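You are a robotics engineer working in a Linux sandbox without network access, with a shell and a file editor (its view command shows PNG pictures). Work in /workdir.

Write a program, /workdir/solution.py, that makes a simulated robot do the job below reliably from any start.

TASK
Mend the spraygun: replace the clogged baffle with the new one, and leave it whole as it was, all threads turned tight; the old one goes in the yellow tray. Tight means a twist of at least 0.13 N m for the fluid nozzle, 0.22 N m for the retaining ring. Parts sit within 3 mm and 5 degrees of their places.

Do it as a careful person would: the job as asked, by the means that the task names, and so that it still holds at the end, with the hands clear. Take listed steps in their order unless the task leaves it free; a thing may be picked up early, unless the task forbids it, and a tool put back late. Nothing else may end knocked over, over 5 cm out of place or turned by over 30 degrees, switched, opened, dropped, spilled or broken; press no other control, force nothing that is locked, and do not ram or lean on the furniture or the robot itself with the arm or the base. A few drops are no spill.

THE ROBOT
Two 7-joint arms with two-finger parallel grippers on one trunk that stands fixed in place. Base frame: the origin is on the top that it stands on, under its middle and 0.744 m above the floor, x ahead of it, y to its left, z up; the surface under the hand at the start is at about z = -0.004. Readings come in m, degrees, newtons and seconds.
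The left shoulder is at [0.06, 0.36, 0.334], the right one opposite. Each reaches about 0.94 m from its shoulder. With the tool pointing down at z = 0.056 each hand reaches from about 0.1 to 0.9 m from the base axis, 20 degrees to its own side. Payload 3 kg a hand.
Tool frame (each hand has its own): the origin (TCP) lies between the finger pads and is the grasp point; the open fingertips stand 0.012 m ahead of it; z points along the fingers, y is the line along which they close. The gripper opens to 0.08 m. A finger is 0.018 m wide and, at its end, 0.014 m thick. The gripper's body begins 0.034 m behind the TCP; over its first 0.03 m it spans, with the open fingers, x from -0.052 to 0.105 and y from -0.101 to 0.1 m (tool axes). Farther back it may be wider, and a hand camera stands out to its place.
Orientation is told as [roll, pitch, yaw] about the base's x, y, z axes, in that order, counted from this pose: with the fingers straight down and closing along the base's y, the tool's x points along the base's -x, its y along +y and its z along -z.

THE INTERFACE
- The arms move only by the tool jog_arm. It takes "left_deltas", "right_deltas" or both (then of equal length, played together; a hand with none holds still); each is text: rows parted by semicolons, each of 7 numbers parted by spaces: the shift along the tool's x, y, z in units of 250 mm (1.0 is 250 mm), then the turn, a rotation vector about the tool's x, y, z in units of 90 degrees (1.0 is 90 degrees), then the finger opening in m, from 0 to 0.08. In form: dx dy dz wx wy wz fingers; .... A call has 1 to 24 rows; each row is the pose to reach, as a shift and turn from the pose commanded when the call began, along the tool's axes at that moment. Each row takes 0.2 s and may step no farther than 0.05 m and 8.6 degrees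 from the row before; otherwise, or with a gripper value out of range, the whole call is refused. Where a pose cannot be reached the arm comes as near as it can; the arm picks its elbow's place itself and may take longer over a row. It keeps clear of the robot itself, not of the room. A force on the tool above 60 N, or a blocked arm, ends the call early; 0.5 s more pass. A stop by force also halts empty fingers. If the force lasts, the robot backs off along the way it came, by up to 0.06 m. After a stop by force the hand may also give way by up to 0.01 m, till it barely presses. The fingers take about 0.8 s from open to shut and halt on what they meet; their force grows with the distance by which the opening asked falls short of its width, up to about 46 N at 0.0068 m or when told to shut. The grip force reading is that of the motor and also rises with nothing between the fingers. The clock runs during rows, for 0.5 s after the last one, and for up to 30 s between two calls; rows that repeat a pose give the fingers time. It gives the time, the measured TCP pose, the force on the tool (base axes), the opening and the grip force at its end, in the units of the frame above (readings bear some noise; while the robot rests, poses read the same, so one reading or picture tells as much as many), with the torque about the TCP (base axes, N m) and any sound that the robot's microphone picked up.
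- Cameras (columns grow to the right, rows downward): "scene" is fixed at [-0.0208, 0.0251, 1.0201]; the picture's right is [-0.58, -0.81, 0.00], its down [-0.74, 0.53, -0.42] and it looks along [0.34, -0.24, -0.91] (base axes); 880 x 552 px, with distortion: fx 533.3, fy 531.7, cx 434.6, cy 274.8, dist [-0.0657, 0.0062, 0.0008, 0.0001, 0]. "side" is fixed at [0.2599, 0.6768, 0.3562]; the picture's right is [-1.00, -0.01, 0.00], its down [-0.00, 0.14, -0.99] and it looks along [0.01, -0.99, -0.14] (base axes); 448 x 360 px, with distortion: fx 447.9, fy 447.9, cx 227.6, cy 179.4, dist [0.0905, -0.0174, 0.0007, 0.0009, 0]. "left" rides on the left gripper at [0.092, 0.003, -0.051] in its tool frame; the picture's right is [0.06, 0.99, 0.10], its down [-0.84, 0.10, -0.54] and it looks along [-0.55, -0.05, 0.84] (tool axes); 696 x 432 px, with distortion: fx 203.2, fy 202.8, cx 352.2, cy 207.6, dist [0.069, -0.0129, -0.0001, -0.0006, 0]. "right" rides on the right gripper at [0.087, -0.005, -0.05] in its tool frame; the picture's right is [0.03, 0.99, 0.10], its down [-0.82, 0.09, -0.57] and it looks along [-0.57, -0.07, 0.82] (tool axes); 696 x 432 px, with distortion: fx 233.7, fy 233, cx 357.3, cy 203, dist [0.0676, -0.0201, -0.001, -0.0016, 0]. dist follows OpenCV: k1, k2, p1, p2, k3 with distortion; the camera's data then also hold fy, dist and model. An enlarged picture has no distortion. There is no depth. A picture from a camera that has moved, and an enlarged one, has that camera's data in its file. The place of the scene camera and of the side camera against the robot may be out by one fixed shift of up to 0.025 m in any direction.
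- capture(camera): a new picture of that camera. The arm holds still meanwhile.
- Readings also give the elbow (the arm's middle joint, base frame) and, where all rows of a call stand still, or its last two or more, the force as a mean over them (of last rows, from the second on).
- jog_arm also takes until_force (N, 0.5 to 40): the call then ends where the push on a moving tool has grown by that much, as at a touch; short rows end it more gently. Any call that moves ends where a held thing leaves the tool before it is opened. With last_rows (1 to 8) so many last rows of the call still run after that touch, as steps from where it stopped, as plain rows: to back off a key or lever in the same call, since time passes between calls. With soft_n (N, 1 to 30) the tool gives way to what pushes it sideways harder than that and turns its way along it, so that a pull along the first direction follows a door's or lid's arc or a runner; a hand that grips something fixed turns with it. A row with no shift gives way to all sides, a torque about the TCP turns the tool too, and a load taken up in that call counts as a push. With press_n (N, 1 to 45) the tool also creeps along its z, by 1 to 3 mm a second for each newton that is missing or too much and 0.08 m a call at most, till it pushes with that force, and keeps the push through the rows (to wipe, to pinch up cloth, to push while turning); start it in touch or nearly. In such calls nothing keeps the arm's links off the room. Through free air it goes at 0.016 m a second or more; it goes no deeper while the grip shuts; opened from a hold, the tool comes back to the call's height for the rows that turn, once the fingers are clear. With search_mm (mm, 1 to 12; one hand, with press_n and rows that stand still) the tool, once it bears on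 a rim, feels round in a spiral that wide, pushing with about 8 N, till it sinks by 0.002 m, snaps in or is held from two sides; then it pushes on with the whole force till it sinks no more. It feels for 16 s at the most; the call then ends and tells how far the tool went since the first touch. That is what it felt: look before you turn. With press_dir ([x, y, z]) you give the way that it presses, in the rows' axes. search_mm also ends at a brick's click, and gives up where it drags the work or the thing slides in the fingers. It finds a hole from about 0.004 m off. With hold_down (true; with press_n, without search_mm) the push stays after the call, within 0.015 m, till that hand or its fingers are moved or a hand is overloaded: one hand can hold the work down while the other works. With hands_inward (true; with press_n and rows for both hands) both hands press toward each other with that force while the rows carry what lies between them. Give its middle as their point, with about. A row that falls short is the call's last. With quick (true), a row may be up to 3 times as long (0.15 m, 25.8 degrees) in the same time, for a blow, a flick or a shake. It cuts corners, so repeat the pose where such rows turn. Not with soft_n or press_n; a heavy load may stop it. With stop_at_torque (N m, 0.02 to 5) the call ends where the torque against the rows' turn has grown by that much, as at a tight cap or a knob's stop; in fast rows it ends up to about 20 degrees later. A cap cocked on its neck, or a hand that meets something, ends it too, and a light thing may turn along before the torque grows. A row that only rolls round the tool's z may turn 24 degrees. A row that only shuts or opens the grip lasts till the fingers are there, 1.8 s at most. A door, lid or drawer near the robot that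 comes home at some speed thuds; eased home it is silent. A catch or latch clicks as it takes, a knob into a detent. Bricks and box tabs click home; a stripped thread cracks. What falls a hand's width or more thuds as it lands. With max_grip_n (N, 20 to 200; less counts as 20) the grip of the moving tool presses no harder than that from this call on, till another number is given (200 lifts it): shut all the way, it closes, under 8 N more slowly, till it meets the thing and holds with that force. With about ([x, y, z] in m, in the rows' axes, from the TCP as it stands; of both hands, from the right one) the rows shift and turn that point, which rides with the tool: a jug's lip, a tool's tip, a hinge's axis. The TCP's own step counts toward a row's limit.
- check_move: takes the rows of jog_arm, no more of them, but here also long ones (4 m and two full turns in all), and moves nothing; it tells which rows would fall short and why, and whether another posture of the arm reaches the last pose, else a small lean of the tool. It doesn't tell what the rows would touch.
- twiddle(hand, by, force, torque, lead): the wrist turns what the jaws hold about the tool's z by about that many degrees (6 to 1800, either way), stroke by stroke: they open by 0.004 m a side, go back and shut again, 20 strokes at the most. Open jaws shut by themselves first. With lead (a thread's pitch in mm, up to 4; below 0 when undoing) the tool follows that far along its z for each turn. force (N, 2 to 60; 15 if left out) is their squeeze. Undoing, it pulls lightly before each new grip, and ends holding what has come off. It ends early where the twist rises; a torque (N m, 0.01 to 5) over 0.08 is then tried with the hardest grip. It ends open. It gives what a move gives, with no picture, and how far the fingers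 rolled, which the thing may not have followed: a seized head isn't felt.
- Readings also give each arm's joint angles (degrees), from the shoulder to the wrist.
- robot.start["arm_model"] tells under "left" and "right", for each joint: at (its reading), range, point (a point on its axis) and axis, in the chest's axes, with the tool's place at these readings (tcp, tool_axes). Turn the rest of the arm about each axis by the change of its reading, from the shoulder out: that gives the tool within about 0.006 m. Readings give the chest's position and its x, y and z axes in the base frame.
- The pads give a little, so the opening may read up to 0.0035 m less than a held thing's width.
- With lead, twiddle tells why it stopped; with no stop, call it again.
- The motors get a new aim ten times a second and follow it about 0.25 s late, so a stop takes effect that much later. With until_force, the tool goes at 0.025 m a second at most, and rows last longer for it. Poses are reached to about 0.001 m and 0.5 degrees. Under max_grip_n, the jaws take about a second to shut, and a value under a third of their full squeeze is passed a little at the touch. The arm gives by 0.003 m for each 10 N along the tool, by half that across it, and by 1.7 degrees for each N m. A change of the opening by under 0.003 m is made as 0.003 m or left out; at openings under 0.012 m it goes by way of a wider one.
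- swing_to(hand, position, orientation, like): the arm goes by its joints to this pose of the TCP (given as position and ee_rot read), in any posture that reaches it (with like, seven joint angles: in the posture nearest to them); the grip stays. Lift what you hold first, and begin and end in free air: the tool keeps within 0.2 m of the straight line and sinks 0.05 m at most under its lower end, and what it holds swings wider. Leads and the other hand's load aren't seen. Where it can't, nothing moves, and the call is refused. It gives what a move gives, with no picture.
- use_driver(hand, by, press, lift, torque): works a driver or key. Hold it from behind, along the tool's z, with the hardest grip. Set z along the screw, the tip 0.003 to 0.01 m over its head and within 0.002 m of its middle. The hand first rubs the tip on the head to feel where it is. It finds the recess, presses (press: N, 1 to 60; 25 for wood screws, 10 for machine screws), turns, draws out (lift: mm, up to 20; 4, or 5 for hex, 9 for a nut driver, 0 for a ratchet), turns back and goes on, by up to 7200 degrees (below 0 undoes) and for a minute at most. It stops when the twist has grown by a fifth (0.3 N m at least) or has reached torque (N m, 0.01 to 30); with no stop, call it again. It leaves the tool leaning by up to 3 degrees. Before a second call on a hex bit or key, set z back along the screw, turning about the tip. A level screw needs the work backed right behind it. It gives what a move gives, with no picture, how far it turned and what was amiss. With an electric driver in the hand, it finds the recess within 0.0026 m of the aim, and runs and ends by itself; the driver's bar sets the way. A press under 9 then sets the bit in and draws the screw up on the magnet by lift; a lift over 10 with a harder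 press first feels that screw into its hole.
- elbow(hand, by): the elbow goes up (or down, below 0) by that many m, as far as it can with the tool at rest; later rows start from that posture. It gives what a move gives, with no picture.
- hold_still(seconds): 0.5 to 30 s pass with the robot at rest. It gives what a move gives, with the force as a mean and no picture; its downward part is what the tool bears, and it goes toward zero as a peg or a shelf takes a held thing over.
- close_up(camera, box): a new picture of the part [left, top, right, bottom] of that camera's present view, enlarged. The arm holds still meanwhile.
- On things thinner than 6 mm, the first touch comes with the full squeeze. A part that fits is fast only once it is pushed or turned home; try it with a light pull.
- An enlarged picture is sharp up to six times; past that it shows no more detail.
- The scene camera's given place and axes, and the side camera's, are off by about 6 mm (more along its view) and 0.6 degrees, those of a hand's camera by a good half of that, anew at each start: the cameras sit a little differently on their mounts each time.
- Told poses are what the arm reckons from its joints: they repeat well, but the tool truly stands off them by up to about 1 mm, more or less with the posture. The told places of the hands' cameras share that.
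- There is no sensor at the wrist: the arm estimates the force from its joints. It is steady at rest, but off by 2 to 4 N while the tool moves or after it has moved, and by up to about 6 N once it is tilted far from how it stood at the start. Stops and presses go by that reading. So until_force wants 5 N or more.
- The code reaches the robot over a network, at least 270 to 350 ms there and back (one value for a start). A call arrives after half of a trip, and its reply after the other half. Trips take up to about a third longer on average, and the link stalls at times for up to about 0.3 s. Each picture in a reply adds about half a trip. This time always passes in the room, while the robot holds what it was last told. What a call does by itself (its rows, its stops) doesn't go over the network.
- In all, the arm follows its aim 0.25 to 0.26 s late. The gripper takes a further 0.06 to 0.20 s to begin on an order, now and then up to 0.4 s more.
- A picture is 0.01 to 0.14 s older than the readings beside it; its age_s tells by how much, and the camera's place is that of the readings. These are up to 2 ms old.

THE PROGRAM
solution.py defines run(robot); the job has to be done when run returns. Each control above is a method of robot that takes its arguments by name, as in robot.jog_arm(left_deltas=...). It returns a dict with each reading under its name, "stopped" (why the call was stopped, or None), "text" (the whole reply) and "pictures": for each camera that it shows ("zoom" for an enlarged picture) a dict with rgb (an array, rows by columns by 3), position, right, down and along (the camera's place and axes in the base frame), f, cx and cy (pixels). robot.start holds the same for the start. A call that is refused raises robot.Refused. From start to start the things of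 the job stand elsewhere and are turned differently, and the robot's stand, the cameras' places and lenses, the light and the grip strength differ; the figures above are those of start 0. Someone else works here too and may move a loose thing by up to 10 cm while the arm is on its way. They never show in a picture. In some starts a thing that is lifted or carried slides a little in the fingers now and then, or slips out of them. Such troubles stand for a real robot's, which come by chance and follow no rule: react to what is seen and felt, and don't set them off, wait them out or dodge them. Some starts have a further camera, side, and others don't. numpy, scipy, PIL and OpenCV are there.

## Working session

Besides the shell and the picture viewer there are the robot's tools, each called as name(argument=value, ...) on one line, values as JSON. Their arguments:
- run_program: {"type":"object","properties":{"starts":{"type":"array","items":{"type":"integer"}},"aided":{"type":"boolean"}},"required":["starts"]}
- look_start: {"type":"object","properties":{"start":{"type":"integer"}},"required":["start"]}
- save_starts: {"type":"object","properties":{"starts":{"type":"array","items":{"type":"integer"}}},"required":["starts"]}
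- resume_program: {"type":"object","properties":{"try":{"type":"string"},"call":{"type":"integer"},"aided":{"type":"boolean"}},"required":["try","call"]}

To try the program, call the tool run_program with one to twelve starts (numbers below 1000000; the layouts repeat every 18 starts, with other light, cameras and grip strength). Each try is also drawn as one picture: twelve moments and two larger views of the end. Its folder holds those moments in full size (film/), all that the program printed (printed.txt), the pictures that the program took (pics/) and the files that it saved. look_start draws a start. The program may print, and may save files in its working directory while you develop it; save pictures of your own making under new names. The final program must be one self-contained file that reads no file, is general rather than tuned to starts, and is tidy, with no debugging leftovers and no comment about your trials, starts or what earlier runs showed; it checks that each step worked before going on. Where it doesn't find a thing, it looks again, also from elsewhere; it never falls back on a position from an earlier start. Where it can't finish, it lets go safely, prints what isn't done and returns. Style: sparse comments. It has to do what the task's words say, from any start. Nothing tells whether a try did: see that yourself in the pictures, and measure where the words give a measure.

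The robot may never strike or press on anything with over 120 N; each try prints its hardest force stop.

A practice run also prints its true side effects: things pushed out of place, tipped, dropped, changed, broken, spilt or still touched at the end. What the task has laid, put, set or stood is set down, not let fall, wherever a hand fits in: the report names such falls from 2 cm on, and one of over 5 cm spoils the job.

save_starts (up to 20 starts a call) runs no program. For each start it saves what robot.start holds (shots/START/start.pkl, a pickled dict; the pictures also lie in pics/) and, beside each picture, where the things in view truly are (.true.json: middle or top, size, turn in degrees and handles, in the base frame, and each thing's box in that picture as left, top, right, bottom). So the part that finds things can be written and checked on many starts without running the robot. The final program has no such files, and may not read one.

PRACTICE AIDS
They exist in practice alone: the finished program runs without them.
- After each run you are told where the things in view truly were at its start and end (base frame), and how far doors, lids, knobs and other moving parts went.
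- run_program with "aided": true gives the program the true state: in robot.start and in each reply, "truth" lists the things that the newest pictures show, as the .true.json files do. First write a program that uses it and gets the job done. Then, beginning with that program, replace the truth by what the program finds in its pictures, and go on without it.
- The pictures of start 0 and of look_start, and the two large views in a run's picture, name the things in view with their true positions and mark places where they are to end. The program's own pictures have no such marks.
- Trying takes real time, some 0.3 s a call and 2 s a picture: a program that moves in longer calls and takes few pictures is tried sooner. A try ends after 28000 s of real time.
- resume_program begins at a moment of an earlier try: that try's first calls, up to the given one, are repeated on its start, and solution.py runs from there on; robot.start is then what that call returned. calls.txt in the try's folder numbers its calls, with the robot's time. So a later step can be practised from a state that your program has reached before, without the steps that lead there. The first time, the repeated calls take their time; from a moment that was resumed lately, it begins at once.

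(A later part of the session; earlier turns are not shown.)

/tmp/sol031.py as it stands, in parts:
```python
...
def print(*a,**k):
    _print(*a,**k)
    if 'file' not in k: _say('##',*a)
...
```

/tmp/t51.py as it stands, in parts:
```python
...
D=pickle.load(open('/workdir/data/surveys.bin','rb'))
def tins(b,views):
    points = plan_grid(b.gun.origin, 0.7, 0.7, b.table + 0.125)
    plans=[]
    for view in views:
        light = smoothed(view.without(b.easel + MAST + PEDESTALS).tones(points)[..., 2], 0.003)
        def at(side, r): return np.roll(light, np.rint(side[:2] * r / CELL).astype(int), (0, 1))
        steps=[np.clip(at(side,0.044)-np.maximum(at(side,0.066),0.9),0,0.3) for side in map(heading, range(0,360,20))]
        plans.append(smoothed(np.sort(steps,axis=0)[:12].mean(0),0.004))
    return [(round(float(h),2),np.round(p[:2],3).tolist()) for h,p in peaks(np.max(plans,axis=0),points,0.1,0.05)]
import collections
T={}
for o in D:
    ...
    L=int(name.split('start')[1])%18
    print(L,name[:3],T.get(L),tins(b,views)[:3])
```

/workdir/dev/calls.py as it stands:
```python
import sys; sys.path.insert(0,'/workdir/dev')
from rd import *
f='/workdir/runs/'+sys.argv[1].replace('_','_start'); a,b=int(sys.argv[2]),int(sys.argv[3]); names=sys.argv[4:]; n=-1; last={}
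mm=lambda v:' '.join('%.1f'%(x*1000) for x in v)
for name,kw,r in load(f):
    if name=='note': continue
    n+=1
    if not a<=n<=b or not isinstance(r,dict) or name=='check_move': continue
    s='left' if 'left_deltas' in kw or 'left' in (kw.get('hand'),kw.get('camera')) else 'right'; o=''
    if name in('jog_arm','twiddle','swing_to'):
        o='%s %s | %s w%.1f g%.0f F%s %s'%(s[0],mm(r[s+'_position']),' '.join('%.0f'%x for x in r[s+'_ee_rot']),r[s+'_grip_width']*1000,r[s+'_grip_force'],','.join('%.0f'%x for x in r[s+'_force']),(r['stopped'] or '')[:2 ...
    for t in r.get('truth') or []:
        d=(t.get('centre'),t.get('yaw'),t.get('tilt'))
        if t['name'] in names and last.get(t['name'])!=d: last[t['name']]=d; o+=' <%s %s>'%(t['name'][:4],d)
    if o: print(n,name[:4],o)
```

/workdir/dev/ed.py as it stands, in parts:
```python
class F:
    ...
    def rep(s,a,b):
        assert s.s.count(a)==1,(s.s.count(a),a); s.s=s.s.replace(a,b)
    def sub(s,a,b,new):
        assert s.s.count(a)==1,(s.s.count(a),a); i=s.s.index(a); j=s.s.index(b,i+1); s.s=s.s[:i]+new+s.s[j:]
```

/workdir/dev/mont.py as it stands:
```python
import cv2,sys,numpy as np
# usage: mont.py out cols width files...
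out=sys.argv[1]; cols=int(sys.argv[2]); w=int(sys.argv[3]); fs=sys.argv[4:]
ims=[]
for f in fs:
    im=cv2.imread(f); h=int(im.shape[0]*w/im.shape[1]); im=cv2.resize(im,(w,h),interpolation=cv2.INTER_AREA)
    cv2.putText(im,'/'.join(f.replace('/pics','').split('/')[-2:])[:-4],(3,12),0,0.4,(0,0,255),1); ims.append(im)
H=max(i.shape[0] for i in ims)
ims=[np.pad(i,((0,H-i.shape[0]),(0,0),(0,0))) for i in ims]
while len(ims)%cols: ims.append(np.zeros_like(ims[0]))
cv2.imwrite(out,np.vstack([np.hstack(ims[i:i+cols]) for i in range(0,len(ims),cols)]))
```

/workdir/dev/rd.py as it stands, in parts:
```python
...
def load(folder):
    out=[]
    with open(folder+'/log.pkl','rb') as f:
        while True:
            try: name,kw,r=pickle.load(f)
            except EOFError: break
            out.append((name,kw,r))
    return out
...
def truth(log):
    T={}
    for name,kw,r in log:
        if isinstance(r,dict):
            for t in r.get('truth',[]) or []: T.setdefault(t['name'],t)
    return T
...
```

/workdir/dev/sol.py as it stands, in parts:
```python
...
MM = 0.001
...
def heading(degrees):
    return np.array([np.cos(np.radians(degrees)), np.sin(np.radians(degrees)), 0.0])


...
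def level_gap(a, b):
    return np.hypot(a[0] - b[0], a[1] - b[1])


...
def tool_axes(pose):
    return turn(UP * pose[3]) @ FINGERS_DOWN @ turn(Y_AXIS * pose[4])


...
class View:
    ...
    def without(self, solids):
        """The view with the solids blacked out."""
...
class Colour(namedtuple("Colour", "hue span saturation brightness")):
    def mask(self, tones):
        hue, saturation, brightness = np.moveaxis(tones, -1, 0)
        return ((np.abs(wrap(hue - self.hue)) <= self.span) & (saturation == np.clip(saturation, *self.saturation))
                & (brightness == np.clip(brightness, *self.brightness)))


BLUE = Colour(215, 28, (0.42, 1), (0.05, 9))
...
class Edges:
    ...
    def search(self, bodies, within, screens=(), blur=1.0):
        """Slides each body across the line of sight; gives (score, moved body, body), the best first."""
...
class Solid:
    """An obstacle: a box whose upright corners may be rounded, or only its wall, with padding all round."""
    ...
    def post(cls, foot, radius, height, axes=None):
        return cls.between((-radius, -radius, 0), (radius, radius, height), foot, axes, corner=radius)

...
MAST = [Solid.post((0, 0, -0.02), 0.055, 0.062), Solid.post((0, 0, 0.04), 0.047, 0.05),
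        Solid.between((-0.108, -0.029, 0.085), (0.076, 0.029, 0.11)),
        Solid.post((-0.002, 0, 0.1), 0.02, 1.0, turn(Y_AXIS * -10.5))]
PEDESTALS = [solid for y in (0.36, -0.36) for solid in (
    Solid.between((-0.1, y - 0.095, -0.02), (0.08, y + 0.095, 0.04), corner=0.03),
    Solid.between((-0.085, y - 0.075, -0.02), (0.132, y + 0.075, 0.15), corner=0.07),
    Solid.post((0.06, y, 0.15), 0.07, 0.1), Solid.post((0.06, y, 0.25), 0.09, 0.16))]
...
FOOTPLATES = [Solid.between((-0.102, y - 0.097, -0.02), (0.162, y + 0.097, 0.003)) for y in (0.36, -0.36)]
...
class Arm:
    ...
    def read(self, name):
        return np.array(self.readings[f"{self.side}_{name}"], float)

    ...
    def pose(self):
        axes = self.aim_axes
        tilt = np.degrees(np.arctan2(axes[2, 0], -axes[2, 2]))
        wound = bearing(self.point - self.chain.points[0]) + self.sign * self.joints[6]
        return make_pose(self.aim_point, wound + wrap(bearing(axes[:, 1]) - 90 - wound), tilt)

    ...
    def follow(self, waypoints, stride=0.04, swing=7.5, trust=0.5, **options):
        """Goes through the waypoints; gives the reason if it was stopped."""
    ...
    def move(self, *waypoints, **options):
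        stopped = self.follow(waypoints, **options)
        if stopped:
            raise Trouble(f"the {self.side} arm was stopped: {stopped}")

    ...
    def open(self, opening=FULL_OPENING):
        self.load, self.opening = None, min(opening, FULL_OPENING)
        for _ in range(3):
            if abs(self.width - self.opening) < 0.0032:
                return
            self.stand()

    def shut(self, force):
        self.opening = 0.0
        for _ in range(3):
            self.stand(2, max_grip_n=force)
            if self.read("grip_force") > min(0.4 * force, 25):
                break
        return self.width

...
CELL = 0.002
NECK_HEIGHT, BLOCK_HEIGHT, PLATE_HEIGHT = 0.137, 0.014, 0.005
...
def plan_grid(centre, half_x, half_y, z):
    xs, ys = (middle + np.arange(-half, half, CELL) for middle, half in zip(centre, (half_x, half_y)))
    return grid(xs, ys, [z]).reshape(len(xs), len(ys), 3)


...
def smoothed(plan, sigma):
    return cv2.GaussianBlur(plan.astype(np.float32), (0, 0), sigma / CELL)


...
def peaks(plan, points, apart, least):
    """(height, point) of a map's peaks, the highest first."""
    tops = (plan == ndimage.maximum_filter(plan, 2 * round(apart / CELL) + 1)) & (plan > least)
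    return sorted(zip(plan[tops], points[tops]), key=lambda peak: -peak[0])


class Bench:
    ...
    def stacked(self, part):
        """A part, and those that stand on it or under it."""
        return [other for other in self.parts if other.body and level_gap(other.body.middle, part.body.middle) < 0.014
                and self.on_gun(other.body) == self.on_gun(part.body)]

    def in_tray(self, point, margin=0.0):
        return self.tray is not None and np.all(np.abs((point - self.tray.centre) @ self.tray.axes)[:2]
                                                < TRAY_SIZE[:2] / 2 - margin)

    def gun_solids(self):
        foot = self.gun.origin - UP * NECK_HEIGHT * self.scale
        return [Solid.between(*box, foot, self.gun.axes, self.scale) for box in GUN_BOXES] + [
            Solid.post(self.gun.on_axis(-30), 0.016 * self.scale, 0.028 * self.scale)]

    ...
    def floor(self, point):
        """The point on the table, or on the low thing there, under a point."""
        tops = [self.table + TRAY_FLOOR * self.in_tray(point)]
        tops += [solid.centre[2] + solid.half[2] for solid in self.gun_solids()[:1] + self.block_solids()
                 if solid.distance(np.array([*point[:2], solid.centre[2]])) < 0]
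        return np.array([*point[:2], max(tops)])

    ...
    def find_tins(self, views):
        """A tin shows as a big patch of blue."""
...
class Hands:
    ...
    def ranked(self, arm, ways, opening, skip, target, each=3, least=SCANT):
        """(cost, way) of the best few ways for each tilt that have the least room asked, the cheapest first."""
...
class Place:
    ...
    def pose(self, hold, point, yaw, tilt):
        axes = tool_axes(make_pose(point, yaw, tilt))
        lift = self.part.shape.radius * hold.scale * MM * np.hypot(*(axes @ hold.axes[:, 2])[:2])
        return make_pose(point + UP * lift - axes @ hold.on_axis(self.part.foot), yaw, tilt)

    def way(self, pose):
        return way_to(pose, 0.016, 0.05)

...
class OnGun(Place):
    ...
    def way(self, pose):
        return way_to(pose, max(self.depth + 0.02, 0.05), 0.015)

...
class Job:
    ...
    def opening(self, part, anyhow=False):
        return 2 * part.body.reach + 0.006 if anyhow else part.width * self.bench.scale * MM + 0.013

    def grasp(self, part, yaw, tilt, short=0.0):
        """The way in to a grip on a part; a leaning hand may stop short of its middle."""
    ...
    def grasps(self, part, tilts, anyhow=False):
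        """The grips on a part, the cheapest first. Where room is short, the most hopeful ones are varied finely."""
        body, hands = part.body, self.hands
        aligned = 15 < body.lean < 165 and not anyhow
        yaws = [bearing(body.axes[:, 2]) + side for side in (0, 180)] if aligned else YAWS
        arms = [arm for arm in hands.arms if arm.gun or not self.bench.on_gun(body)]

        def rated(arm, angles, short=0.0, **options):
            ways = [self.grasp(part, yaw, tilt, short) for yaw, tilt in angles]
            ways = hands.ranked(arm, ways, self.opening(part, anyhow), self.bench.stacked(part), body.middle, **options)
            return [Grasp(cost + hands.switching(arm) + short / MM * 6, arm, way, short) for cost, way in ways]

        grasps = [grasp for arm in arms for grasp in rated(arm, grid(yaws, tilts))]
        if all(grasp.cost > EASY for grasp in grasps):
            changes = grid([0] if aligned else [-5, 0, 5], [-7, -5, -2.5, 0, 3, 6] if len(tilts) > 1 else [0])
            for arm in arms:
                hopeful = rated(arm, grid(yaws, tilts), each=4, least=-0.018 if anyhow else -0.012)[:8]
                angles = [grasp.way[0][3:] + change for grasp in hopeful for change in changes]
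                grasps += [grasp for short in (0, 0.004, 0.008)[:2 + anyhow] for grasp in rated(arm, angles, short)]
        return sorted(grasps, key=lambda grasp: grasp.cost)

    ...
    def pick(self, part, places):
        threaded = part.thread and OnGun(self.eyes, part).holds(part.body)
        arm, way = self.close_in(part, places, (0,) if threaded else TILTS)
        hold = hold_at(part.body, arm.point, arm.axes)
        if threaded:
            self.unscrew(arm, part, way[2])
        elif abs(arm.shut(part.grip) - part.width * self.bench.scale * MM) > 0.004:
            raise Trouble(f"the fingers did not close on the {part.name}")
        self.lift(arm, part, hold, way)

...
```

```bash
cd /workdir/dev; python3 - <<'E'
s=open('/tmp/t51.py').read()
a=s.index('def tins'); b=s.index('import collections')
s=s[:a]+'''def tins(b,views):
    points = plan_grid(b.gun.origin, 0.7, 0.7, b.table + 0.125)
    plans=[]
    for view in views:
        tones = view.without(b.easel + MAST + PEDESTALS).tones(points)
        light = smoothed(tones[..., 2] * (1 - tones[..., 1]), 0.003)
        def at(side, r): return np.roll(light, np.rint(side[:2] * r / CELL).astype(int), (0, 1))
        steps=[np.clip(at(side,0.044)-np.maximum(at(side,0.066),0.85),0,0.25) for side in map(heading, range(0,360,20))]
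        plans.append(smoothed(np.sort(steps,axis=0)[:12].mean(0),0.004))
    return [(round(float(h),2),np.round(p[:2],2).tolist()) for h,p in peaks(np.max(plans,axis=0),points,0.1,0.05) if level_gap(p,b.gun.origin)>0.35 and p[0]>-0.05]
'''+s[b:]
s=s.replace("    print(L,name[:3],T.get(L),tins(b,views)[:3])","    R[L].append(tins(b,views)[:2]+[(0,0)]*2)").replace("T={}","T={}; R=collections.defaultdict(list)")
s+='''
for L,v in R.items(): print(L,[x[0] for x in v],'| 2nd',max(x[1][0] for x in v))
'''
open('/tmp/t51.py','w').write(s)
E
python3 /tmp/t51.py | tr -d ' ' | cut -c1-170
```

```text
0[(0.25,[0.65,0.42]),(0.25,[0.65,0.42]),(0.25,[0.65,0.42]),(0.25,[0.65,0.42]),(0.25,[0.65,0.42]),(0.25,[0.65,0.42])]|2nd0.11
1[(0.25,[0.12,0.6]),(0.19,[0.11,0.6]),(0.09,[0.72,-0.24])]|2nd0.11
2[(0.25,[0.6,0.32]),(0.24,[0.6,0.31]),(0.18,[0.6,0.31])]|2nd0.11
3[(0.25,[0.62,0.4]),(0.25,[0.61,0.4]),(0.25,[0.62,0.41])]|2nd0.12
4[(0.25,[0.23,0.51]),(0.25,[0.22,0.51]),(0.25,[0.22,0.51])]|2nd0.12
5[(0.25,[0.61,0.31]),(0.2,[0.6,0.29]),(0.19,[0.61,0.29]),(0.19,[0.6,0.3])]|2nd0.11
6[(0.25,[0.09,-0.55]),(0.24,[0.09,-0.54]),(0.24,[0.09,-0.55]),(0.24,[0.09,-0.54]),(0.24,[0.09,-0.55]),(0.25,[0.09,-0.55])]|2nd0.1
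7[(0.25,[0.54,0.43]),(0.25,[0.54,0.42]),(0.25,[0.54,0.43]),(0.25,[0.53,0.42])]|2nd0.14
8[(0.24,[0.68,0.32]),(0.25,[0.69,0.32]),(0.25,[0.69,0.33]),(0.25,[0.69,0.33])]|2nd0.11
9[(0.25,[0.54,0.52]),(0.25,[0.54,0.52]),(0.25,[0.55,0.53]),(0.25,[0.54,0.51])]|2nd0.17
10[(0.08,[0.16,0.53]),(0.1,[0.73,-0.03]),(0.08,[0.73,0.02]),(0.07,[0.15,0.48]),(0.08,[0.7,-0.35]),(0.07,[0.7,-0.35])]|2nd0.08
11[(0.2,[0.06,-0.52]),(0.25,[0.06,-0.52])]|2nd0.1
12[(0.12,[0.27,0.33]),(0.25,[0.2,0.49])]|2nd0.11
13[(0.25,[0.15,0.5]),(0.14,[0.15,0.5]),(0.14,[0.15,0.5])]|2nd0.11
14[(0.25,[0.57,0.4]),(0.25,[0.57,0.4])]|2nd0.12
15[(0.25,[0.53,0.41]),(0.25,[0.53,0.41]),(0.25,[0.53,0.41])]|2nd0.08
16[(0.25,[0.66,0.41]),(0.25,[0.66,0.42]),(0.24,[0.66,0.41]),(0.25,[0.67,0.41])]|2nd0.09
17[(0.25,[0.57,0.44]),(0.25,[0.57,0.43]),(0.25,[0.57,0.44])]|2nd0.1
```

```bash
cd /workdir/dev; sed -i 's/plans.append(smoothed(np.sort(steps,axis=0)\[:12\].mean(0),0.004))/plans.append(smoothed(np.sort(steps,axis=0)[:12].mean(0),0.004)+np.minimum(0.1,smoothed(BLUE.mask(tones),0.04)))/; s/b.easel + MAST + PEDESTALS/b.easel[:1] + MAST + PEDESTALS + FOOTPLATES/' /tmp/t51.py; sed -i "s/'| 2nd',max(x\[1\]\[0\] for x in v)/'| 2nd',max(x[1] for x in v)/" /tmp/t51.py; python3 /tmp/t51.py | tr -d ' ' | cut -c1-170; cd ..;  python3 dev/mont.py pics/m.jpg 2 600 runs/050_start64/pics/0{05_scene,06_left,07_right,00_left}.png
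```

```text
0[(0.35,[0.65,0.42]),(0.35,[0.65,0.42]),(0.35,[0.65,0.42]),(0.35,[0.65,0.42]),(0.35,[0.65,0.42]),(0.35,[0.65,0.42])]|2nd(0.13,[0.59,0.24])
1[(0.35,[0.12,0.6]),(0.29,[0.11,0.6]),(0.13,[0.11,0.6])]|2nd(0.11,[0.75,-0.21])
2[(0.35,[0.6,0.32]),(0.34,[0.6,0.31]),(0.28,[0.6,0.31])]|2nd(0.11,[0.58,0.18])
3[(0.28,[0.62,0.4]),(0.27,[0.62,0.4]),(0.35,[0.62,0.41])]|2nd(0.12,[0.56,0.25])
4[(0.35,[0.23,0.51]),(0.28,[0.21,0.5]),(0.35,[0.22,0.51])]|2nd(0.12,[0.79,-0.27])
5[(0.35,[0.61,0.31]),(0.3,[0.6,0.29]),(0.29,[0.61,0.29]),(0.24,[0.61,0.3])]|2nd(0.11,[0.68,-0.53])
6[(0.35,[0.09,-0.55]),(0.34,[0.09,-0.54]),(0.34,[0.09,-0.55]),(0.34,[0.09,-0.54]),(0.34,[0.09,-0.55]),(0.35,[0.09,-0.55])]|2nd(0.11,[0.59,0.17])
7[(0.35,[0.54,0.43]),(0.35,[0.54,0.42]),(0.35,[0.54,0.43]),(0.35,[0.53,0.42])]|2nd(0.14,[0.01,-0.66])
8[(0.34,[0.68,0.32]),(0.35,[0.69,0.32]),(0.35,[0.69,0.33]),(0.35,[0.69,0.33])]|2nd(0.11,[0.63,-0.46])
9[(0.35,[0.56,0.53]),(0.35,[0.54,0.52]),(0.32,[0.54,0.52]),(0.34,[0.54,0.51])]|2nd(0.21,[0.52,0.33])
10[(0.08,[0.16,0.53]),(0.1,[0.73,-0.03]),(0.08,[0.73,0.02]),(0.07,[0.15,0.48]),(0.08,[0.7,-0.35]),(0.07,[0.7,-0.35])]|2nd(0.08,[0.17,0.53])
11[(0.3,[0.06,-0.52]),(0.35,[0.06,-0.52])]|2nd(0.1,[0.81,0.48])
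12[(0.16,[0.2,0.49]),(0.26,[0.2,0.49])]|2nd(0.12,[0.27,0.33])
13[(0.35,[0.15,0.5]),(0.2,[0.15,0.5]),(0.22,[0.15,0.5])]|2nd(0.14,[0.57,0.17])
14[(0.33,[0.57,0.4]),(0.31,[0.57,0.4])]|2nd(0.12,[0.48,0.67])
15[(0.35,[0.53,0.41]),(0.35,[0.53,0.41]),(0.35,[0.53,0.41])]|2nd(0.11,[0.58,0.26])
16[(0.35,[0.66,0.41]),(0.35,[0.66,0.42]),(0.34,[0.66,0.41]),(0.35,[0.67,0.41])]|2nd(0.11,[0.61,0.24])
17[(0.35,[0.57,0.44]),(0.35,[0.58,0.44]),(0.35,[0.57,0.44])]|2nd(0.14,[0.57,0.24])
```

View /workdir/pics/m.jpg

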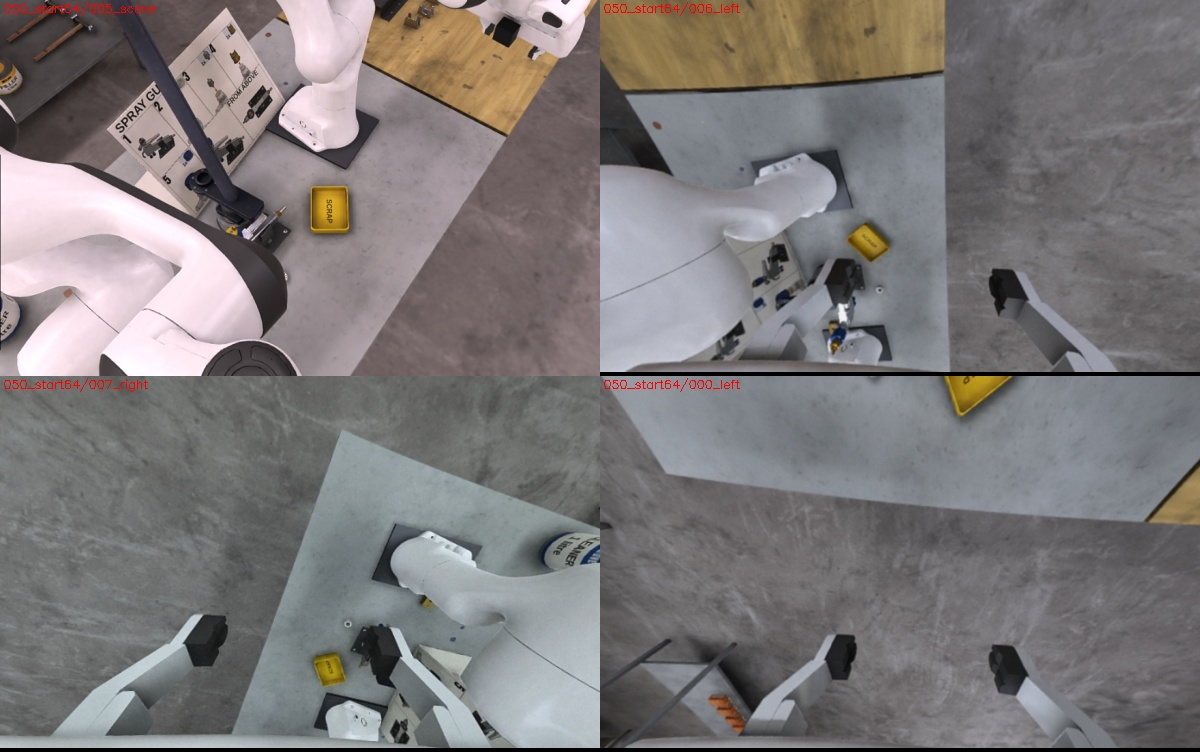

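```bash
cd /workdir/dev; cat ed.py; python3 - <<'E'
from ed import F
with F('e') as f:
    f.rep('''def unshaded(tones):''','''def displaced(plan, shift):
    return np.roll(plan, np.rint(shift[:2] / CELL).astype(int), (0, 1))


def unshaded(tones):''')
    f.rep('''            for side in map(heading, range(0, 360, 30)):
                def at(share, layer):
                    return np.roll(layer, np.rint(side[:2] * share * radius / CELL).astype(int), (0, 1))
                sides.append(np.max([np.abs(at(share, plan) - at(1.7, plan)).max(-1) * at(share, coloured)
                                     * (at(1.7, plan)[..., 1] > 3) for share in (0.3, 0.8)], axis=0))
''','''            for side in (radius * heading(angle) for angle in range(0, 360, 30)):
                outside = displaced(plan, 1.7 * side)
                sides.append(np.max([np.abs(displaced(plan, inside) - outside).max(-1) * displaced(coloured, inside)
                                     * (outside[..., 1] > 3) for inside in (0.3 * side, 0.8 * side)], axis=0))
''')
    f.sub('    def find_tins','    def free_spots','''    def find_tins(self, views):
        """A tin shows as a pale round lid, with blue on and under it."""
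        points, plans = plan_grid(self.gun.origin, 0.7, 0.7, self.table + TIN_HEIGHT), []
        for view in views:
            tones = view.without(self.easel[:1] + MAST + PEDESTALS + FOOTPLATES).tones(points)
            pale = smoothed(tones[..., 2] * (1 - tones[..., 1]), 0.003)
            rims = [np.clip(displaced(pale, 0.044 * side) - np.maximum(displaced(pale, 0.066 * side), 0.85), 0, 0.25)
                    for side in map(heading, range(0, 360, 20))]
            plans.append(smoothed(np.sort(rims, axis=0)[:12].mean(0), 0.004)
                         + np.minimum(smoothed(BLUE.mask(tones), 0.04), 0.1))
        for height, point in peaks(np.max(plans, axis=0), points, 0.1, 0.15):
            known = any(level_gap(point, tin.centre) < 0.06 for tin in self.tins)
            if level_gap(point, self.gun.origin) > OUTSKIRTS and not known and (height > 0.24 or not self.tins):
                self.tins.append(Solid.post(self.floor(point), 0.068, TIN_HEIGHT + 0.015))

''')
    f.rep('''NECK_HEIGHT, BLOCK_HEIGHT, PLATE_HEIGHT = 0.137, 0.014, 0.005''','''NECK_HEIGHT, BLOCK_HEIGHT, PLATE_HEIGHT, TIN_HEIGHT = 0.137, 0.014, 0.005, 0.125
OUTSKIRTS = 0.35''')
with F('f') as f:
    f.rep('''return arm.move(*route, stride=0.025 if arm.load else 0.04)''','''return arm.move(*route)''')
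    f.rep('''        options = [(np.inf, None, None)]
        for back in (0.07, 0.13, 0.19):
''','''        """In the outskirts, where things may have gone unseen, the hand stays high."""
        options = [(np.inf, None, None)]
        for back in (0.07, 0.13, 0.19) if level_gap(point, self.bench.gun.origin) < OUTSKIRTS - 0.03 else (0.19,):
''')
with F('d') as f:
    f.rep('def follow(self, waypoints, stride=0.04,','def follow(self, waypoints, stride=0.022,')
E
grep -n "\.move(\|\.follow(" src/*.py | grep -v stride; sed -n '/^class Solid/,/^MAST/p' src/*.py | head -60
```

```text
class F:
    def __init__(s,n):
        import glob; s.p=glob.glob('/workdir/dev/src/%s_*.py'%n)[0]; s.s=open(s.p).read()
    def __enter__(s): return s
    def __exit__(s,t,*a):
        if t is None: open(s.p,'w').write(s.s)
    def rep(s,a,b):
        assert s.s.count(a)==1,(s.s.count(a),a); s.s=s.s.replace(a,b)
    def sub(s,a,b,new):
        assert s.s.count(a)==1,(s.s.count(a),a); i=s.s.index(a); j=s.s.index(b,i+1); s.s=s.s[:i]+new+s.s[j:]
src/d_arm.py:354:        stopped = self.follow(waypoints, **options)
src/d_arm.py:373:            self.move(shifted(self.pose, 0.003 * unit(self.point - pose[:3])))
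src/f_hands.py:153:                    return arm.move(*route)
src/f_hands.py:224:                arm.move(at_height(arm.pose, HIGH + 0.02))
src/f_hands.py:260:            arm.follow([ends[1 + rooms[1:].argmax()]], 0.008)
src/g_job.py:609:            arm.move(at_height(pose, arm.point[2] + 0.002))
src/g_job.py:683:                        arm.move(shifted(arm.pose, -UP * 0.0012))
src/g_job.py:735:                arm.move(step, trust=0)
src/g_job.py:779:            arm.move(yawed(way[2], -self.bench.cap_turn(cap.body)))
class Solid:
    """An obstacle: a box whose upright corners may be rounded, or only its wall, with padding all round."""

    def __init__(self, centre, half, axes=None, corner=0.0, wall=None, padding=0.0):
        self.centre, self.half = np.array(centre, float), np.array(half, float)
        self.axes = np.eye(3) if axes is None else axes
        self.corner, self.wall, self.padding = corner, wall, padding

    @classmethod
    def between(cls, low, high, origin=(0, 0, 0), axes=None, scale=1.0, corner=0.0):
        low, high = np.array(low) * scale, np.array(high) * scale
        axes = np.eye(3) if axes is None else axes
        return cls(origin + axes @ (low + high) / 2, (high - low) / 2, axes, corner * scale)

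    @classmethod
    def post(cls, foot, radius, height, axes=None):
        return cls.between((-radius, -radius, 0), (radius, radius, height), foot, axes, corner=radius)

    @classmethod
    def rod(cls, a, b, radius):
        return cls((a + b) / 2, X_AXIS * np.linalg.norm(b - a) / 2, np.linalg.svd([b - a])[2].T, padding=radius)

    def carried(self, point, axes):
        return Solid(point + axes @ self.centre, self.half, axes @ self.axes, self.corner)

    def filling(self):
        points = self.centre + grid(*[np.linspace(-1, 1, 11)] * 3) * (self.half + self.padding) @ self.axes.T
        return points[self.contains(points)]

    def contains(self, points):
        return self.distance(points) < 0.4 * MM

    def distance(self, points):
        out = np.abs((points - self.centre) @ self.axes) - self.half
        a, b, up = out[..., 0] + self.corner, out[..., 1] + self.corner, out[..., 2]
        side = np.hypot(np.maximum(a, 0), np.maximum(b, 0)) + np.minimum(np.maximum(a, b), 0) - self.corner
        if self.wall:
            side = np.abs(side + self.wall / 2) - self.wall / 2
        return np.hypot(np.maximum(side, 0), np.maximum(up, 0)) + np.minimum(np.maximum(side, up), 0) - self.padding


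def box_skin(low, high, spacing, taper=1.0):
    points = grid(*(np.linspace(a, b, 2 + int((b - a) / spacing)) for a, b in zip(low, high)))
    points = points[np.any(np.isclose(points, low) | np.isclose(points, high), axis=1)]
    points[:, 0] *= np.interp(points[:, 2], (low[2], high[2]), (1, taper))
    return points


FULL_OPENING = 0.08
PAD_MIDDLE, PAD_HALF = 0.003, 0.009
FINGER_SKIN = MM * np.vstack([box_skin((-9, 0, -5), (9, 14, 12), 5), box_skin((-10, 10, -18), (10, 21, -10), 8),
                              box_skin((-11, 10, -34), (11, 26, -22), 8)])
HAND_SKIN = MM * np.vstack([
    box_skin((-30, -102, -109), (30, 102, -34), 11, taper=0.65), box_skin((-36, 30, -142), (36, 90, -112), 21),
    box_skin((-6, -104, -126), (6, -44, -110), 21), box_skin((-53, -17, -82), (-35, 17, -45), 13),
    *(circle(44, UP * z, 18)[0] for z in (-112, -135, -160)), np.linspace((38, 0, -88), (74, 0, -72), 5),
    *(along_edges([(96, y, -47), (113, y, -69), (89, y, -86), (73, y, -63)], 7)[0] for y in (-15, 0, 15))])
MAST = [Solid.post((0, 0, -0.02), 0.055, 0.062), Solid.post((0, 0, 0.04), 0.047, 0.05),
```

```bash
cd /workdir; n=$(grep -n "INJECTED" runs/050_start54/debug.txt | head -1 | cut -d: -f1); grep -n "INJECTED\|##" runs/050_start54/debug.txt | cut -c1-130; 
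```

```text
17:[61] ## done: find the gun
25:[84] ## done: find the new baffle
39:[113] ## done: take the retaining ring off
52:[138] ## done: take the air cap off
66:[166] ## done: take the fluid nozzle out
80:[194] ## done: put the clogged baffle in the tray
88:[210] INJECTED DROP [197.4 -67.1 214.8]
89:[211] ## the new baffle slipped out of the fingers; trying again
105:[248] ## the new baffle did not go into its place; trying again
115:[263] ## the new baffle did not go into its place; trying again
119:[267] ## the place for the new baffle has changed; trying again
129:[283] ## the new baffle did not go into its place; trying again
139:[299] ## the new baffle did not go into its place; trying again
143:[304] ## the place for the new baffle has changed; trying again
153:[320] ## the new baffle did not go into its place; trying again
163:[336] ## the new baffle did not go into its place; trying again
172:[348] ## the new baffle did not go into its place; trying again
173:[348] ## stopped: the new baffle could not be brought to its place
174:[348] ## not done: fit the new baffle; fit and tighten the fluid nozzle; fit the air cap; fit and tighten the retaining ring; 
178:[352] ## the new baffle slipped out of the fingers; trying again
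```

```bash
cd /workdir; sed -n '88,119p' runs/050_start54/debug.txt | sed 's/ s 1.0.*//; s/  */ /g' | cut -c1-150; cd dev; python3 calls.py 050_54 226 249 baffle | cut -c1-210 | tail -14
```

```text
[210] INJECTED DROP [197.4 -67.1 214.8]
[211] ## the new baffle slipped out of the fingers; trying again
[216] sight_loose baffle sup 0.08 o [195.5 -75.6 -3.5] d [ 0.2 -4. 0. ] lean 0.1 yaw 11.7
[220] sight_loose baffle sup 0.61 o [ 148.8 -119.2 0.5] d [-1.2 0.8 0. ] lean 0.7 yaw 3.5
[223] sight_loose baffle sup 0.74 o [ 151.2 -118.2 0.2] d [ 1.6 1.9 -0.2] lean 0.8 yaw 4.0
[226] reach_for new baffle left 74 0 [ 151.5 -118.2 15.3 -175. -4. ] [ 31.1 25.1 42.5 137.9 -29.1 27. -77.6] t 4.0
[227] sight_loose baffle sup 0.73 o [ 151.2 -117.9 0.4] d [-0. 0.3 -0.1] lean 0.6 yaw 4.0
[232] shut left w 27.6 22.4 [ 151.5 -117.5 15.5]
[234] sight_in_hand baffle sup 0.62 o [-2. 1.4 16.6] d [-2.7 1.4 1.5] lean -2.8 yaw -1.4
[234] look_in_hand => o [ 0.7 1.4 15. ] lean -3.6
[236] carry OnGun 5 [ 296.8 26.2 150.2 -105. -3.6]
[237] sight_in_hand baffle sup 0.63 o [ 0.8 1.5 14.3] d [ 0. 0.1 -0.7] lean -4.1 yaw -3.3
[237] look_in_hand => o [ 0.7 1.6 14.3] lean -4.0
[241] feel left TOUCH [ 0.3 -0.3 16.9] [-0.3 -1.7 -1.2]
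[243] feel left TOUCH [ 0.5 -0.7 16.6] [-0.5 1.4 -2.8]
[245] feel left TOUCH [ 0.4 0.6 16.6] [-0.1 -0.4 -2.7]
[247] lower OnGun False off [ 2.7 0. 10.5] [ 296.6 26.3 149.5 -105. -4. ]
[248] ## the new baffle did not go into its place; trying again
[249] sight_in_hand baffle sup 0.64 o [ 0.1 1.4 14.9] d [-0.6 -0.2 0.6] lean -4.3 yaw -8.0
[249] look_in_hand => o [ 0.8 1.4 14.5] lean -4.5
[251] carry OnGun 34 [ 298.8 26.9 149.7 -195. -4.5]
[252] sight_in_hand baffle sup 0.63 o [-2.5 1.3 15.8] d [-3.3 -0.1 1.3] lean -3.0 yaw -8.2
[252] look_in_hand => o [ 0.7 1.5 13.9] lean -4.3
[256] feel left TOUCH [ 0. -0.1 16.6] [-2.1 1.2 -0.4]
[258] feel left TOUCH [ 0.2 -0. 16.8] [-3.2 0. -0.5]
[260] feel left TOUCH [ 0.1 0.3 16.5] [-2. 1.5 -1.1]
[262] lower OnGun False off [-0.7 2.5 10.8] [ 298.8 26.9 149.1 -195. -4.3]
[263] ## the new baffle did not go into its place; trying again
[264] sight_in_hand baffle sup 0.63 o [-2.7 1.3 15.9] d [-3.5 -0.2 2. ] lean -2.9 yaw -8.2
[264] look_in_hand => o [ 0.7 1.4 13.9] lean -4.3
[266] carry OnTable 201 [ 413.2 94.5 10.5 -105. -4.3]
[267] ## the place for the new baffle has changed; trying again
232 jog_ l 151.5 -117.5 15.5 | 0 -4 -175 w27.6 g22 F-2,0,-3  <baff ([0.153, -0.119, 0.005], -70.0, 0)>
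233 jog_ l 154.9 -117.5 80.5 | -0 -4 -175 w27.6 g22 F-2,2,-4  <baff ([0.156, -0.119, 0.07], -69.0, 1)>
236 jog_ l 296.5 27.6 214.7 | -0 -4 -105 w27.6 g23 F-3,1,-1  <baff ([0.299, 0.028, 0.205], 2.0, 2)>
238 jog_ l 297.0 27.1 214.6 | -0 -4 -105 w27.6 g23 F-2,1,-2  <baff ([0.299, 0.027, 0.204], 3.0, 2)>
239 jog_ l 296.6 26.3 199.2 | 0 -4 -105 w27.4 g22 F-0,1,-1  <baff ([0.299, 0.027, 0.189], 3.0, 1)>
240 jog_ l 296.7 25.8 161.2 | 0 -4 -105 w27.4 g22 F-2,-1,-3  <baff ([0.299, 0.026, 0.151], 4.0, 1)>
241 jog_ l 296.9 26.0 160.6 | 0 -4 -105 w27.4 g22 F-0,-2,-1 stopped in row 3 (left <baff ([0.299, 0.026, 0.15], 5.0, 1)>
242 jog_ l 296.5 26.1 161.7 | 0 -4 -105 w27.4 g22 F-0,-2,-3  <baff ([0.298, 0.026, 0.152], 5.0, 1)>
243 jog_ l 297.1 25.6 160.3 | -0 -4 -105 w27.4 g22 F-0,1,-3 stopped in row 4 (left <baff ([0.299, 0.025, 0.15], 6.0, 1)>
244 jog_ l 296.3 27.0 161.9 | 0 -4 -105 w27.4 g22 F-1,0,-4  <baff ([0.298, 0.027, 0.152], 6.0, 1)>
245 jog_ l 297.0 26.9 160.3 | 0 -4 -105 w27.4 g22 F-0,-0,-3 stopped in row 3 (left <baff ([0.299, 0.026, 0.15], 6.0, 1)>
246 jog_ l 295.8 27.1 161.3 | 0 -4 -105 w27.4 g21 F-0,0,-3  <baff ([0.298, 0.026, 0.151], 7.0, 1)>
247 jog_ l 299.3 26.3 160.0 | 0 -4 -105 w27.4 g22 F-4,2,9  <baff ([0.301, 0.026, 0.15], 7.0, 0)>
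248 jog_ l 295.4 28.0 211.1 | -0 -4 -105 w27.4 g22 F-1,2,-2  <baff ([0.297, 0.027, 0.201], 8.0, 1)>
```

```bash
cd /workdir; grep -n "measure_head\|take_stock\|shut\|carry\|lower" runs/050_start54/debug.txt | head -22 | sed 's/np.float64//g; s/  */ /g' | cut -c1-130; cd dev; python3 - <<'E'
from rd import *
T=truth(load('/workdir/runs/050_start54'))
for k,v in T.items(): print(k,v.get('centre'),v.get('size'))
E
cd ..; python3 dev/mont.py pics/m.jpg 4 330 runs/050_start54/fit/{0227,0234,0237,0249}*; ls runs/050_start54/fit | sed -n '/^019/p;/^020/p' | tr '\n' ' '
```

```text
7:[33] measure_head left 2 (array([298.1, 25.6, 135.1]), (92.8), (1.007)) [-4.3 -0.1 -6. -0. 0.5 -0. ] t 14.1
12:[49] measure_head right 2 (array([298.8, 26.1, 134.5]), (92.9), (1.013)) [-0.3 -2.2 3. 0.5 -0. 0.3] t 15.4
16:[61] take_stock table -3.5 gun -87.1 [4. 2.6 0. 0. 0. 0. ] easel [(array([ 641.6, -162.6, 98.2]), -100)] t 42.8
33:[101] carry OnTable 0 [494.5 222.1 19.4 -60. -1.3]
37:[110] lower OnTable True off [-0.1 -0.3 -0.3] [495. 222.5 20.5 -60. -1.4]
43:[125] shut left w 24.0 32.7 [298.1 25.5 163. ]
46:[129] carry OnTable 0 [414.3 301.9 14.8 -60. -0.3]
50:[135] lower OnTable True off [-0.4 -0.3 1.6] [414.5 302.1 14.5 -60. -0.1]
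59:[157] carry InRest 1 [398.8 191. 27.9 -75. 0.1]
64:[163] lower InRest True off [ 0.4 -0. -0. ] [400.6 194.4 27.8 -75. -0.2]
70:[178] shut left w 24.0 22.3 [298.3 25.8 148.7]
73:[182] carry InTray 0 [ 172.6 -161.8 15.5 -135. -1.2]
78:[191] lower InTray True off [ 0.1 -0.4 0.9] [ 172.6 -161.8 14.6 -135. -1.4]
84:[205] shut left w 24.0 22.4 [ 47.8 -230.1 13.5]
95:[232] shut left w 27.6 22.4 [ 151.5 -117.5 15.5]
98:[236] carry OnGun 5 [ 296.8 26.2 150.2 -105. -3.6]
104:[247] lower OnGun False off [ 2.7 0. 10.5] [ 296.6 26.3 149.5 -105. -4. ]
108:[251] carry OnGun 34 [ 298.8 26.9 149.7 -195. -4.5]
114:[262] lower OnGun False off [-0.7 2.5 10.8] [ 298.8 26.9 149.1 -195. -4.3]
118:[266] carry OnTable 201 [ 413.2 94.5 10.5 -105. -4.3]
122:[270] carry OnGun 55 [297.4 24.4 149.6 -15. -4.2]
128:[282] lower OnGun False off [3.1 0.2 8.3] [293.8 25.1 150.8 -15. -3.8]
baffle [0.107, -0.232, 0.002] [0.025, 0.025, 0.01]
air cap [0.299, 0.026, 0.159] [0.028, 0.028, 0.031]
retaining ring [0.299, 0.026, 0.138] [0.038, 0.038, 0.024]
yellow tray None [0.121, 0.088]
leaflet [0.584, -0.147, 0.135] [0.44, 0.202, 0.278]
fluid nozzle [0.299, 0.026, 0.15] [0.019, 0.019, 0.03]
cleaner tin [0.653, 0.422, 0.056] [0.11, 0.11, 0.118]
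clogged baffle [0.299, 0.026, 0.139] [0.025, 0.025, 0.01]
0194_baffle_loose.jpg 0197_baffle_loose.jpg 0201_baffle_loose.jpg 0207_baffle_hand.jpg 0208_baffle_hand.jpg 
```

View /workdir/pics/m.jpg

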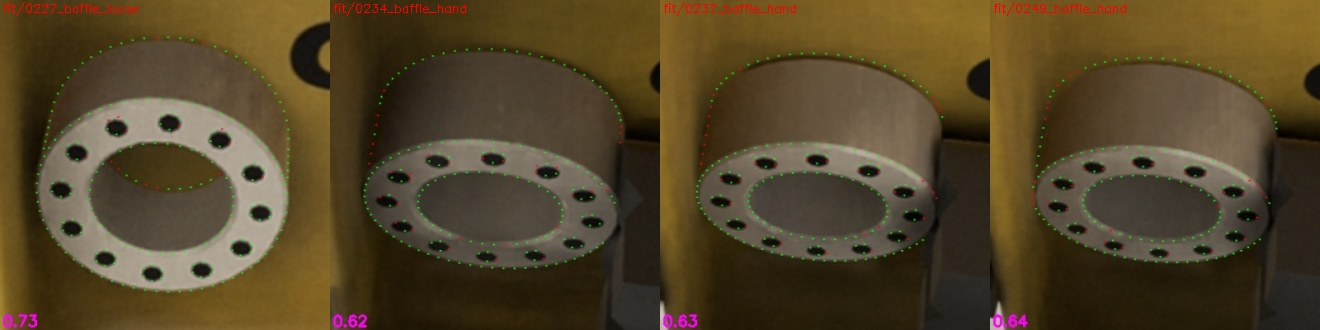

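```bash
cd /workdir; python3 - <<'E'
import glob,re,collections
import numpy as np
W={'ring':38.5,'cap':24.4,'nozzle':16.8,'baffle':24.7}
R=collections.defaultdict(list)
for p in glob.glob('runs/0[34][0-9]_start*/debug.txt')+glob.glob('runs/050_start*/debug.txt'):
    if int(p[5:8])<35: continue
    L=open(p).read().split('\n'); s=None; name=None; ok=False
    for i,l in enumerate(L):
        m=re.search(r'sight_(?:loose|on_gun) (\w+) .*lean ([\d.]+) .* s ([\d.]+)',l)
        if m: name,lean,s=m.group(1),float(m.group(2)),float(m.group(3))
        if 'reach_for' in l: ok=True
        if '##' in l: ok=False
        m=re.search(r'shut \w+ w ([\d.]+)',l)
        if m and ok and name in W: R[name].append((round(float(m.group(1))-W[name]*s,1),p[5:8]+p.split('start')[1].split('/')[0],round(lean)))
for k,v in R.items():
    v.sort(); print(k,len(v),np.percentile([x[0] for x in v],[5,50,95]),v[:2],v[-5:])
E
```

```text
cap 197 [-0.8 -0.5 -0.2] [(-1.0, '039161', 0), (-1.0, '05060', 0)] [(-0.2, '042176', 0), (-0.1, '040173', 0), (-0.1, '05062', 0), (-0.0, '039158', 0), (-0.0, '039158', 0)]
baffle 203 [-1.  -0.7 -0.4] [(-27.5, '042176', 0), (-1.2, '037137', 0)] [(-0.4, '047188', 0), (-0.4, '047192', 1), (-0.4, '047193', 1), (-0.3, '035111', 0), (2.7, '05054', 1)]
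nozzle 243 [-1.  -0.6 -0.4] [(-1.3, '040167', 0), (-1.3, '047189', 0)] [(0.5, '040170', 94), (0.5, '05061', 133), (0.6, '039151', 95), (0.7, '040166', 2), (8.1, '039157', 20)]
ring 165 [-1.   -0.3   0.18] [(-42.9, '039150', 1), (-1.2, '039154', 1)] [(0.2, '043174', 1), (0.2, '047188', 0), (0.2, '05062', 0), (0.3, '047194', 0), (0.4, '038134', 1)]
```

```bash
cd /workdir; for s in 61 64; do echo == $s; grep -n "INJECTED\|##" runs/050_start$s/debug.txt | grep -v "done:" | cut -c1-90 | head -8; done
```

```text
== 61
27:[83] ## the retaining ring slipped out of the fingers; trying again
101:[233] INJECTED DROP [280.9  42.8 245.9]
102:[234] ## the fluid nozzle slipped out of the fingers; trying again
124:[282] INJECTED DROP [248.5 171.9 120.3]
125:[283] ## the fluid nozzle slipped out of the fingers; trying again
154:[356] INJECTED DROP [155.7  23.6 198.6]
155:[357] ## the air cap slipped out of the fingers; trying again
160:[379] ## no good grip was found on the air cap; trying again
== 64
32:[93] INJECTED DROP [ 182.5 -154.6  191.5]
33:[94] ## the retaining ring slipped out of the fingers; trying again
71:[194] INJECTED DROP [ 152.6 -118.8  189.2]
72:[195] ## the fluid nozzle slipped out of the fingers; trying again
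109:[282] ## the fluid nozzle slipped out of the fingers; trying again
120:[301] INJECTED DROP [181.4 136.4  38.1]
121:[302] ## the fluid nozzle slipped out of the fingers; trying again
131:[335] ## no good grip was found on the fluid nozzle; trying again
```

```bash
cd /workdir/dev; python3 - <<'E'
from ed import F
with F('e') as f:
    f.rep('''    def gun_solids(self):''','''    def astride_tray(self, pose, opening):
        first, second = (self.in_tray(pose[:3] + side * (opening / 2 + 0.007) * tool_axes(pose)[:, 1], 0.003)
                         for side in (-1, 1))
        return first != second and pose[2] < self.table + 0.05

    def gun_solids(self):''')
with F('g') as f:
    f.rep('''            ways = [self.grasp(part, yaw, tilt, short) for yaw, tilt in angles]
            ways = hands.ranked(arm, ways, self.opening(part, anyhow), self.bench.stacked(part), body.middle, **options)
''','''            ways = [self.grasp(part, yaw, tilt, short) for yaw, tilt in angles]
            ways = [way for way in ways if not self.bench.astride_tray(way[-1], opening)]
            ways = hands.ranked(arm, ways, opening, self.bench.stacked(part), body.middle, **options)
''')
    f.rep('''        body, hands = part.body, self.hands
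        aligned''','''        body, hands, opening = part.body, self.hands, self.opening(part, anyhow)
        aligned''')
    f.rep('''elif abs(arm.shut(part.grip) - part.width * self.bench.scale * MM) > 0.004:
''','''elif not -4 < arm.shut(part.grip) / MM - part.width * self.bench.scale < 2.2:
            self.hands.failures.append((arm, way[2]))
''')
E
cd ..; sed -n '155,185p' runs/050_start61/debug.txt | sed 's/ s 1.[01].*//; s/  */ /g' | cut -c1-170
```

```text
[357] ## the air cap slipped out of the fingers; trying again
[362] sight_loose cap sup 0.02 o [78.3 23.8 28.7] d [-77.6 0.3 31.9] lean 135.5 yaw -151.2
[366] sight_loose cap sup 0.58 o [202.1 2.1 12.3] d [-11.9 6.1 15.5] lean 94.6 yaw 101.3
[369] sight_loose cap sup 0.61 o [202.4 1.7 12.9] d [-15.7 4. 16.1] lean 96.0 yaw 109.0
[369] fetch air cap t 4.1
[379] ## no good grip was found on the air cap; trying again
[380] sight_loose cap sup 0.01 o [189. 51.1 -3.2] d [ 0.8 2.2 -0. ] lean 0.1 yaw 162.7
[384] sight_loose cap sup 0.10 o [339.5 179.6 28.7] d [-4.5 -4.4 31.8] lean 135.1 yaw -174.0
[385] sight_loose cap sup 0.64 o [196.5 8.7 12.5] d [-11.5 4.7 15.7] lean 95.4 yaw 168.2
[386] sight_loose cap sup 0.65 o [196.5 8.6 12.5] d [-16.1 4.1 15.7] lean 95.4 yaw 172.1
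[386] fetch air cap t 4.2
[397] ## no good grip was found on the air cap; trying again
[398] sight_loose cap sup 0.02 o [197.2 30.6 12.4] d [ 27.1 -16.3 15.6] lean 95.1 yaw -135.2
[402] sight_loose cap sup 0.04 o [382.1 133.6 42.8] d [20.1 -4.4 31.7] lean 134.5 yaw 11.9
[403] sight_loose cap sup 0.60 o [182.5 13.7 12.7] d [ 0.5 -6.3 15.9] lean 95.7 yaw 168.0
[404] sight_loose cap sup 0.36 o [ 53.8 -162.2 32.7] d [-18.2 31.8 31.8] lean 135.1 yaw 46.3
[407] sight_loose cap sup 0.06 o [ 60.8 -169.3 0.9] d [-1.6 1. 0. ] lean 0.4 yaw 123.4
[410] sight_loose cap sup 0.59 o [182.5 13.2 12.7] d [-16.2 2.5 15.9] lean 95.5 yaw 177.8
[418] shut left w 30.2 32.8 [192.9 11.7 13.8]
[419] ## no way was found to set the air cap down; trying again
[421] sight_in_hand cap sup 0.52 o [10.4 -0.5 -3.6] d [ 0.6 1.7 -0.3] lean -117.2 yaw -3.9
[421] look_in_hand => o [ 9.8 -0.4 -3.3] lean -120.5 t 1.0
[421] ## no way was found to set the air cap down; trying again
[422] sight_in_hand cap sup 0.52 o [10.3 -0.5 -3.5] d [ 0.5 -0.2 -0.2] lean -117.3 yaw -2.8
[422] look_in_hand => o [ 9.8 -0.4 -3.3] lean -120.0
[422] ## no way was found to set the air cap down; trying again
[423] sight_in_hand cap sup 0.53 o [10.4 -0.5 -3.5] d [ 0.6 -0.1 -0.3] lean -117.3 yaw -4.3
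[423] look_in_hand => o [ 9.9 -0.4 -3.3] lean -119.7
[423] ## no way was found to set the air cap down; trying again
[424] sight_in_hand cap sup 0.52 o [10.5 -0.6 -3.6] d [ 0.6 -0.1 -0.3] lean -117.1 yaw -4.3
[424] look_in_hand => o [ 9.9 -0.5 -3.3] lean -119.6
```

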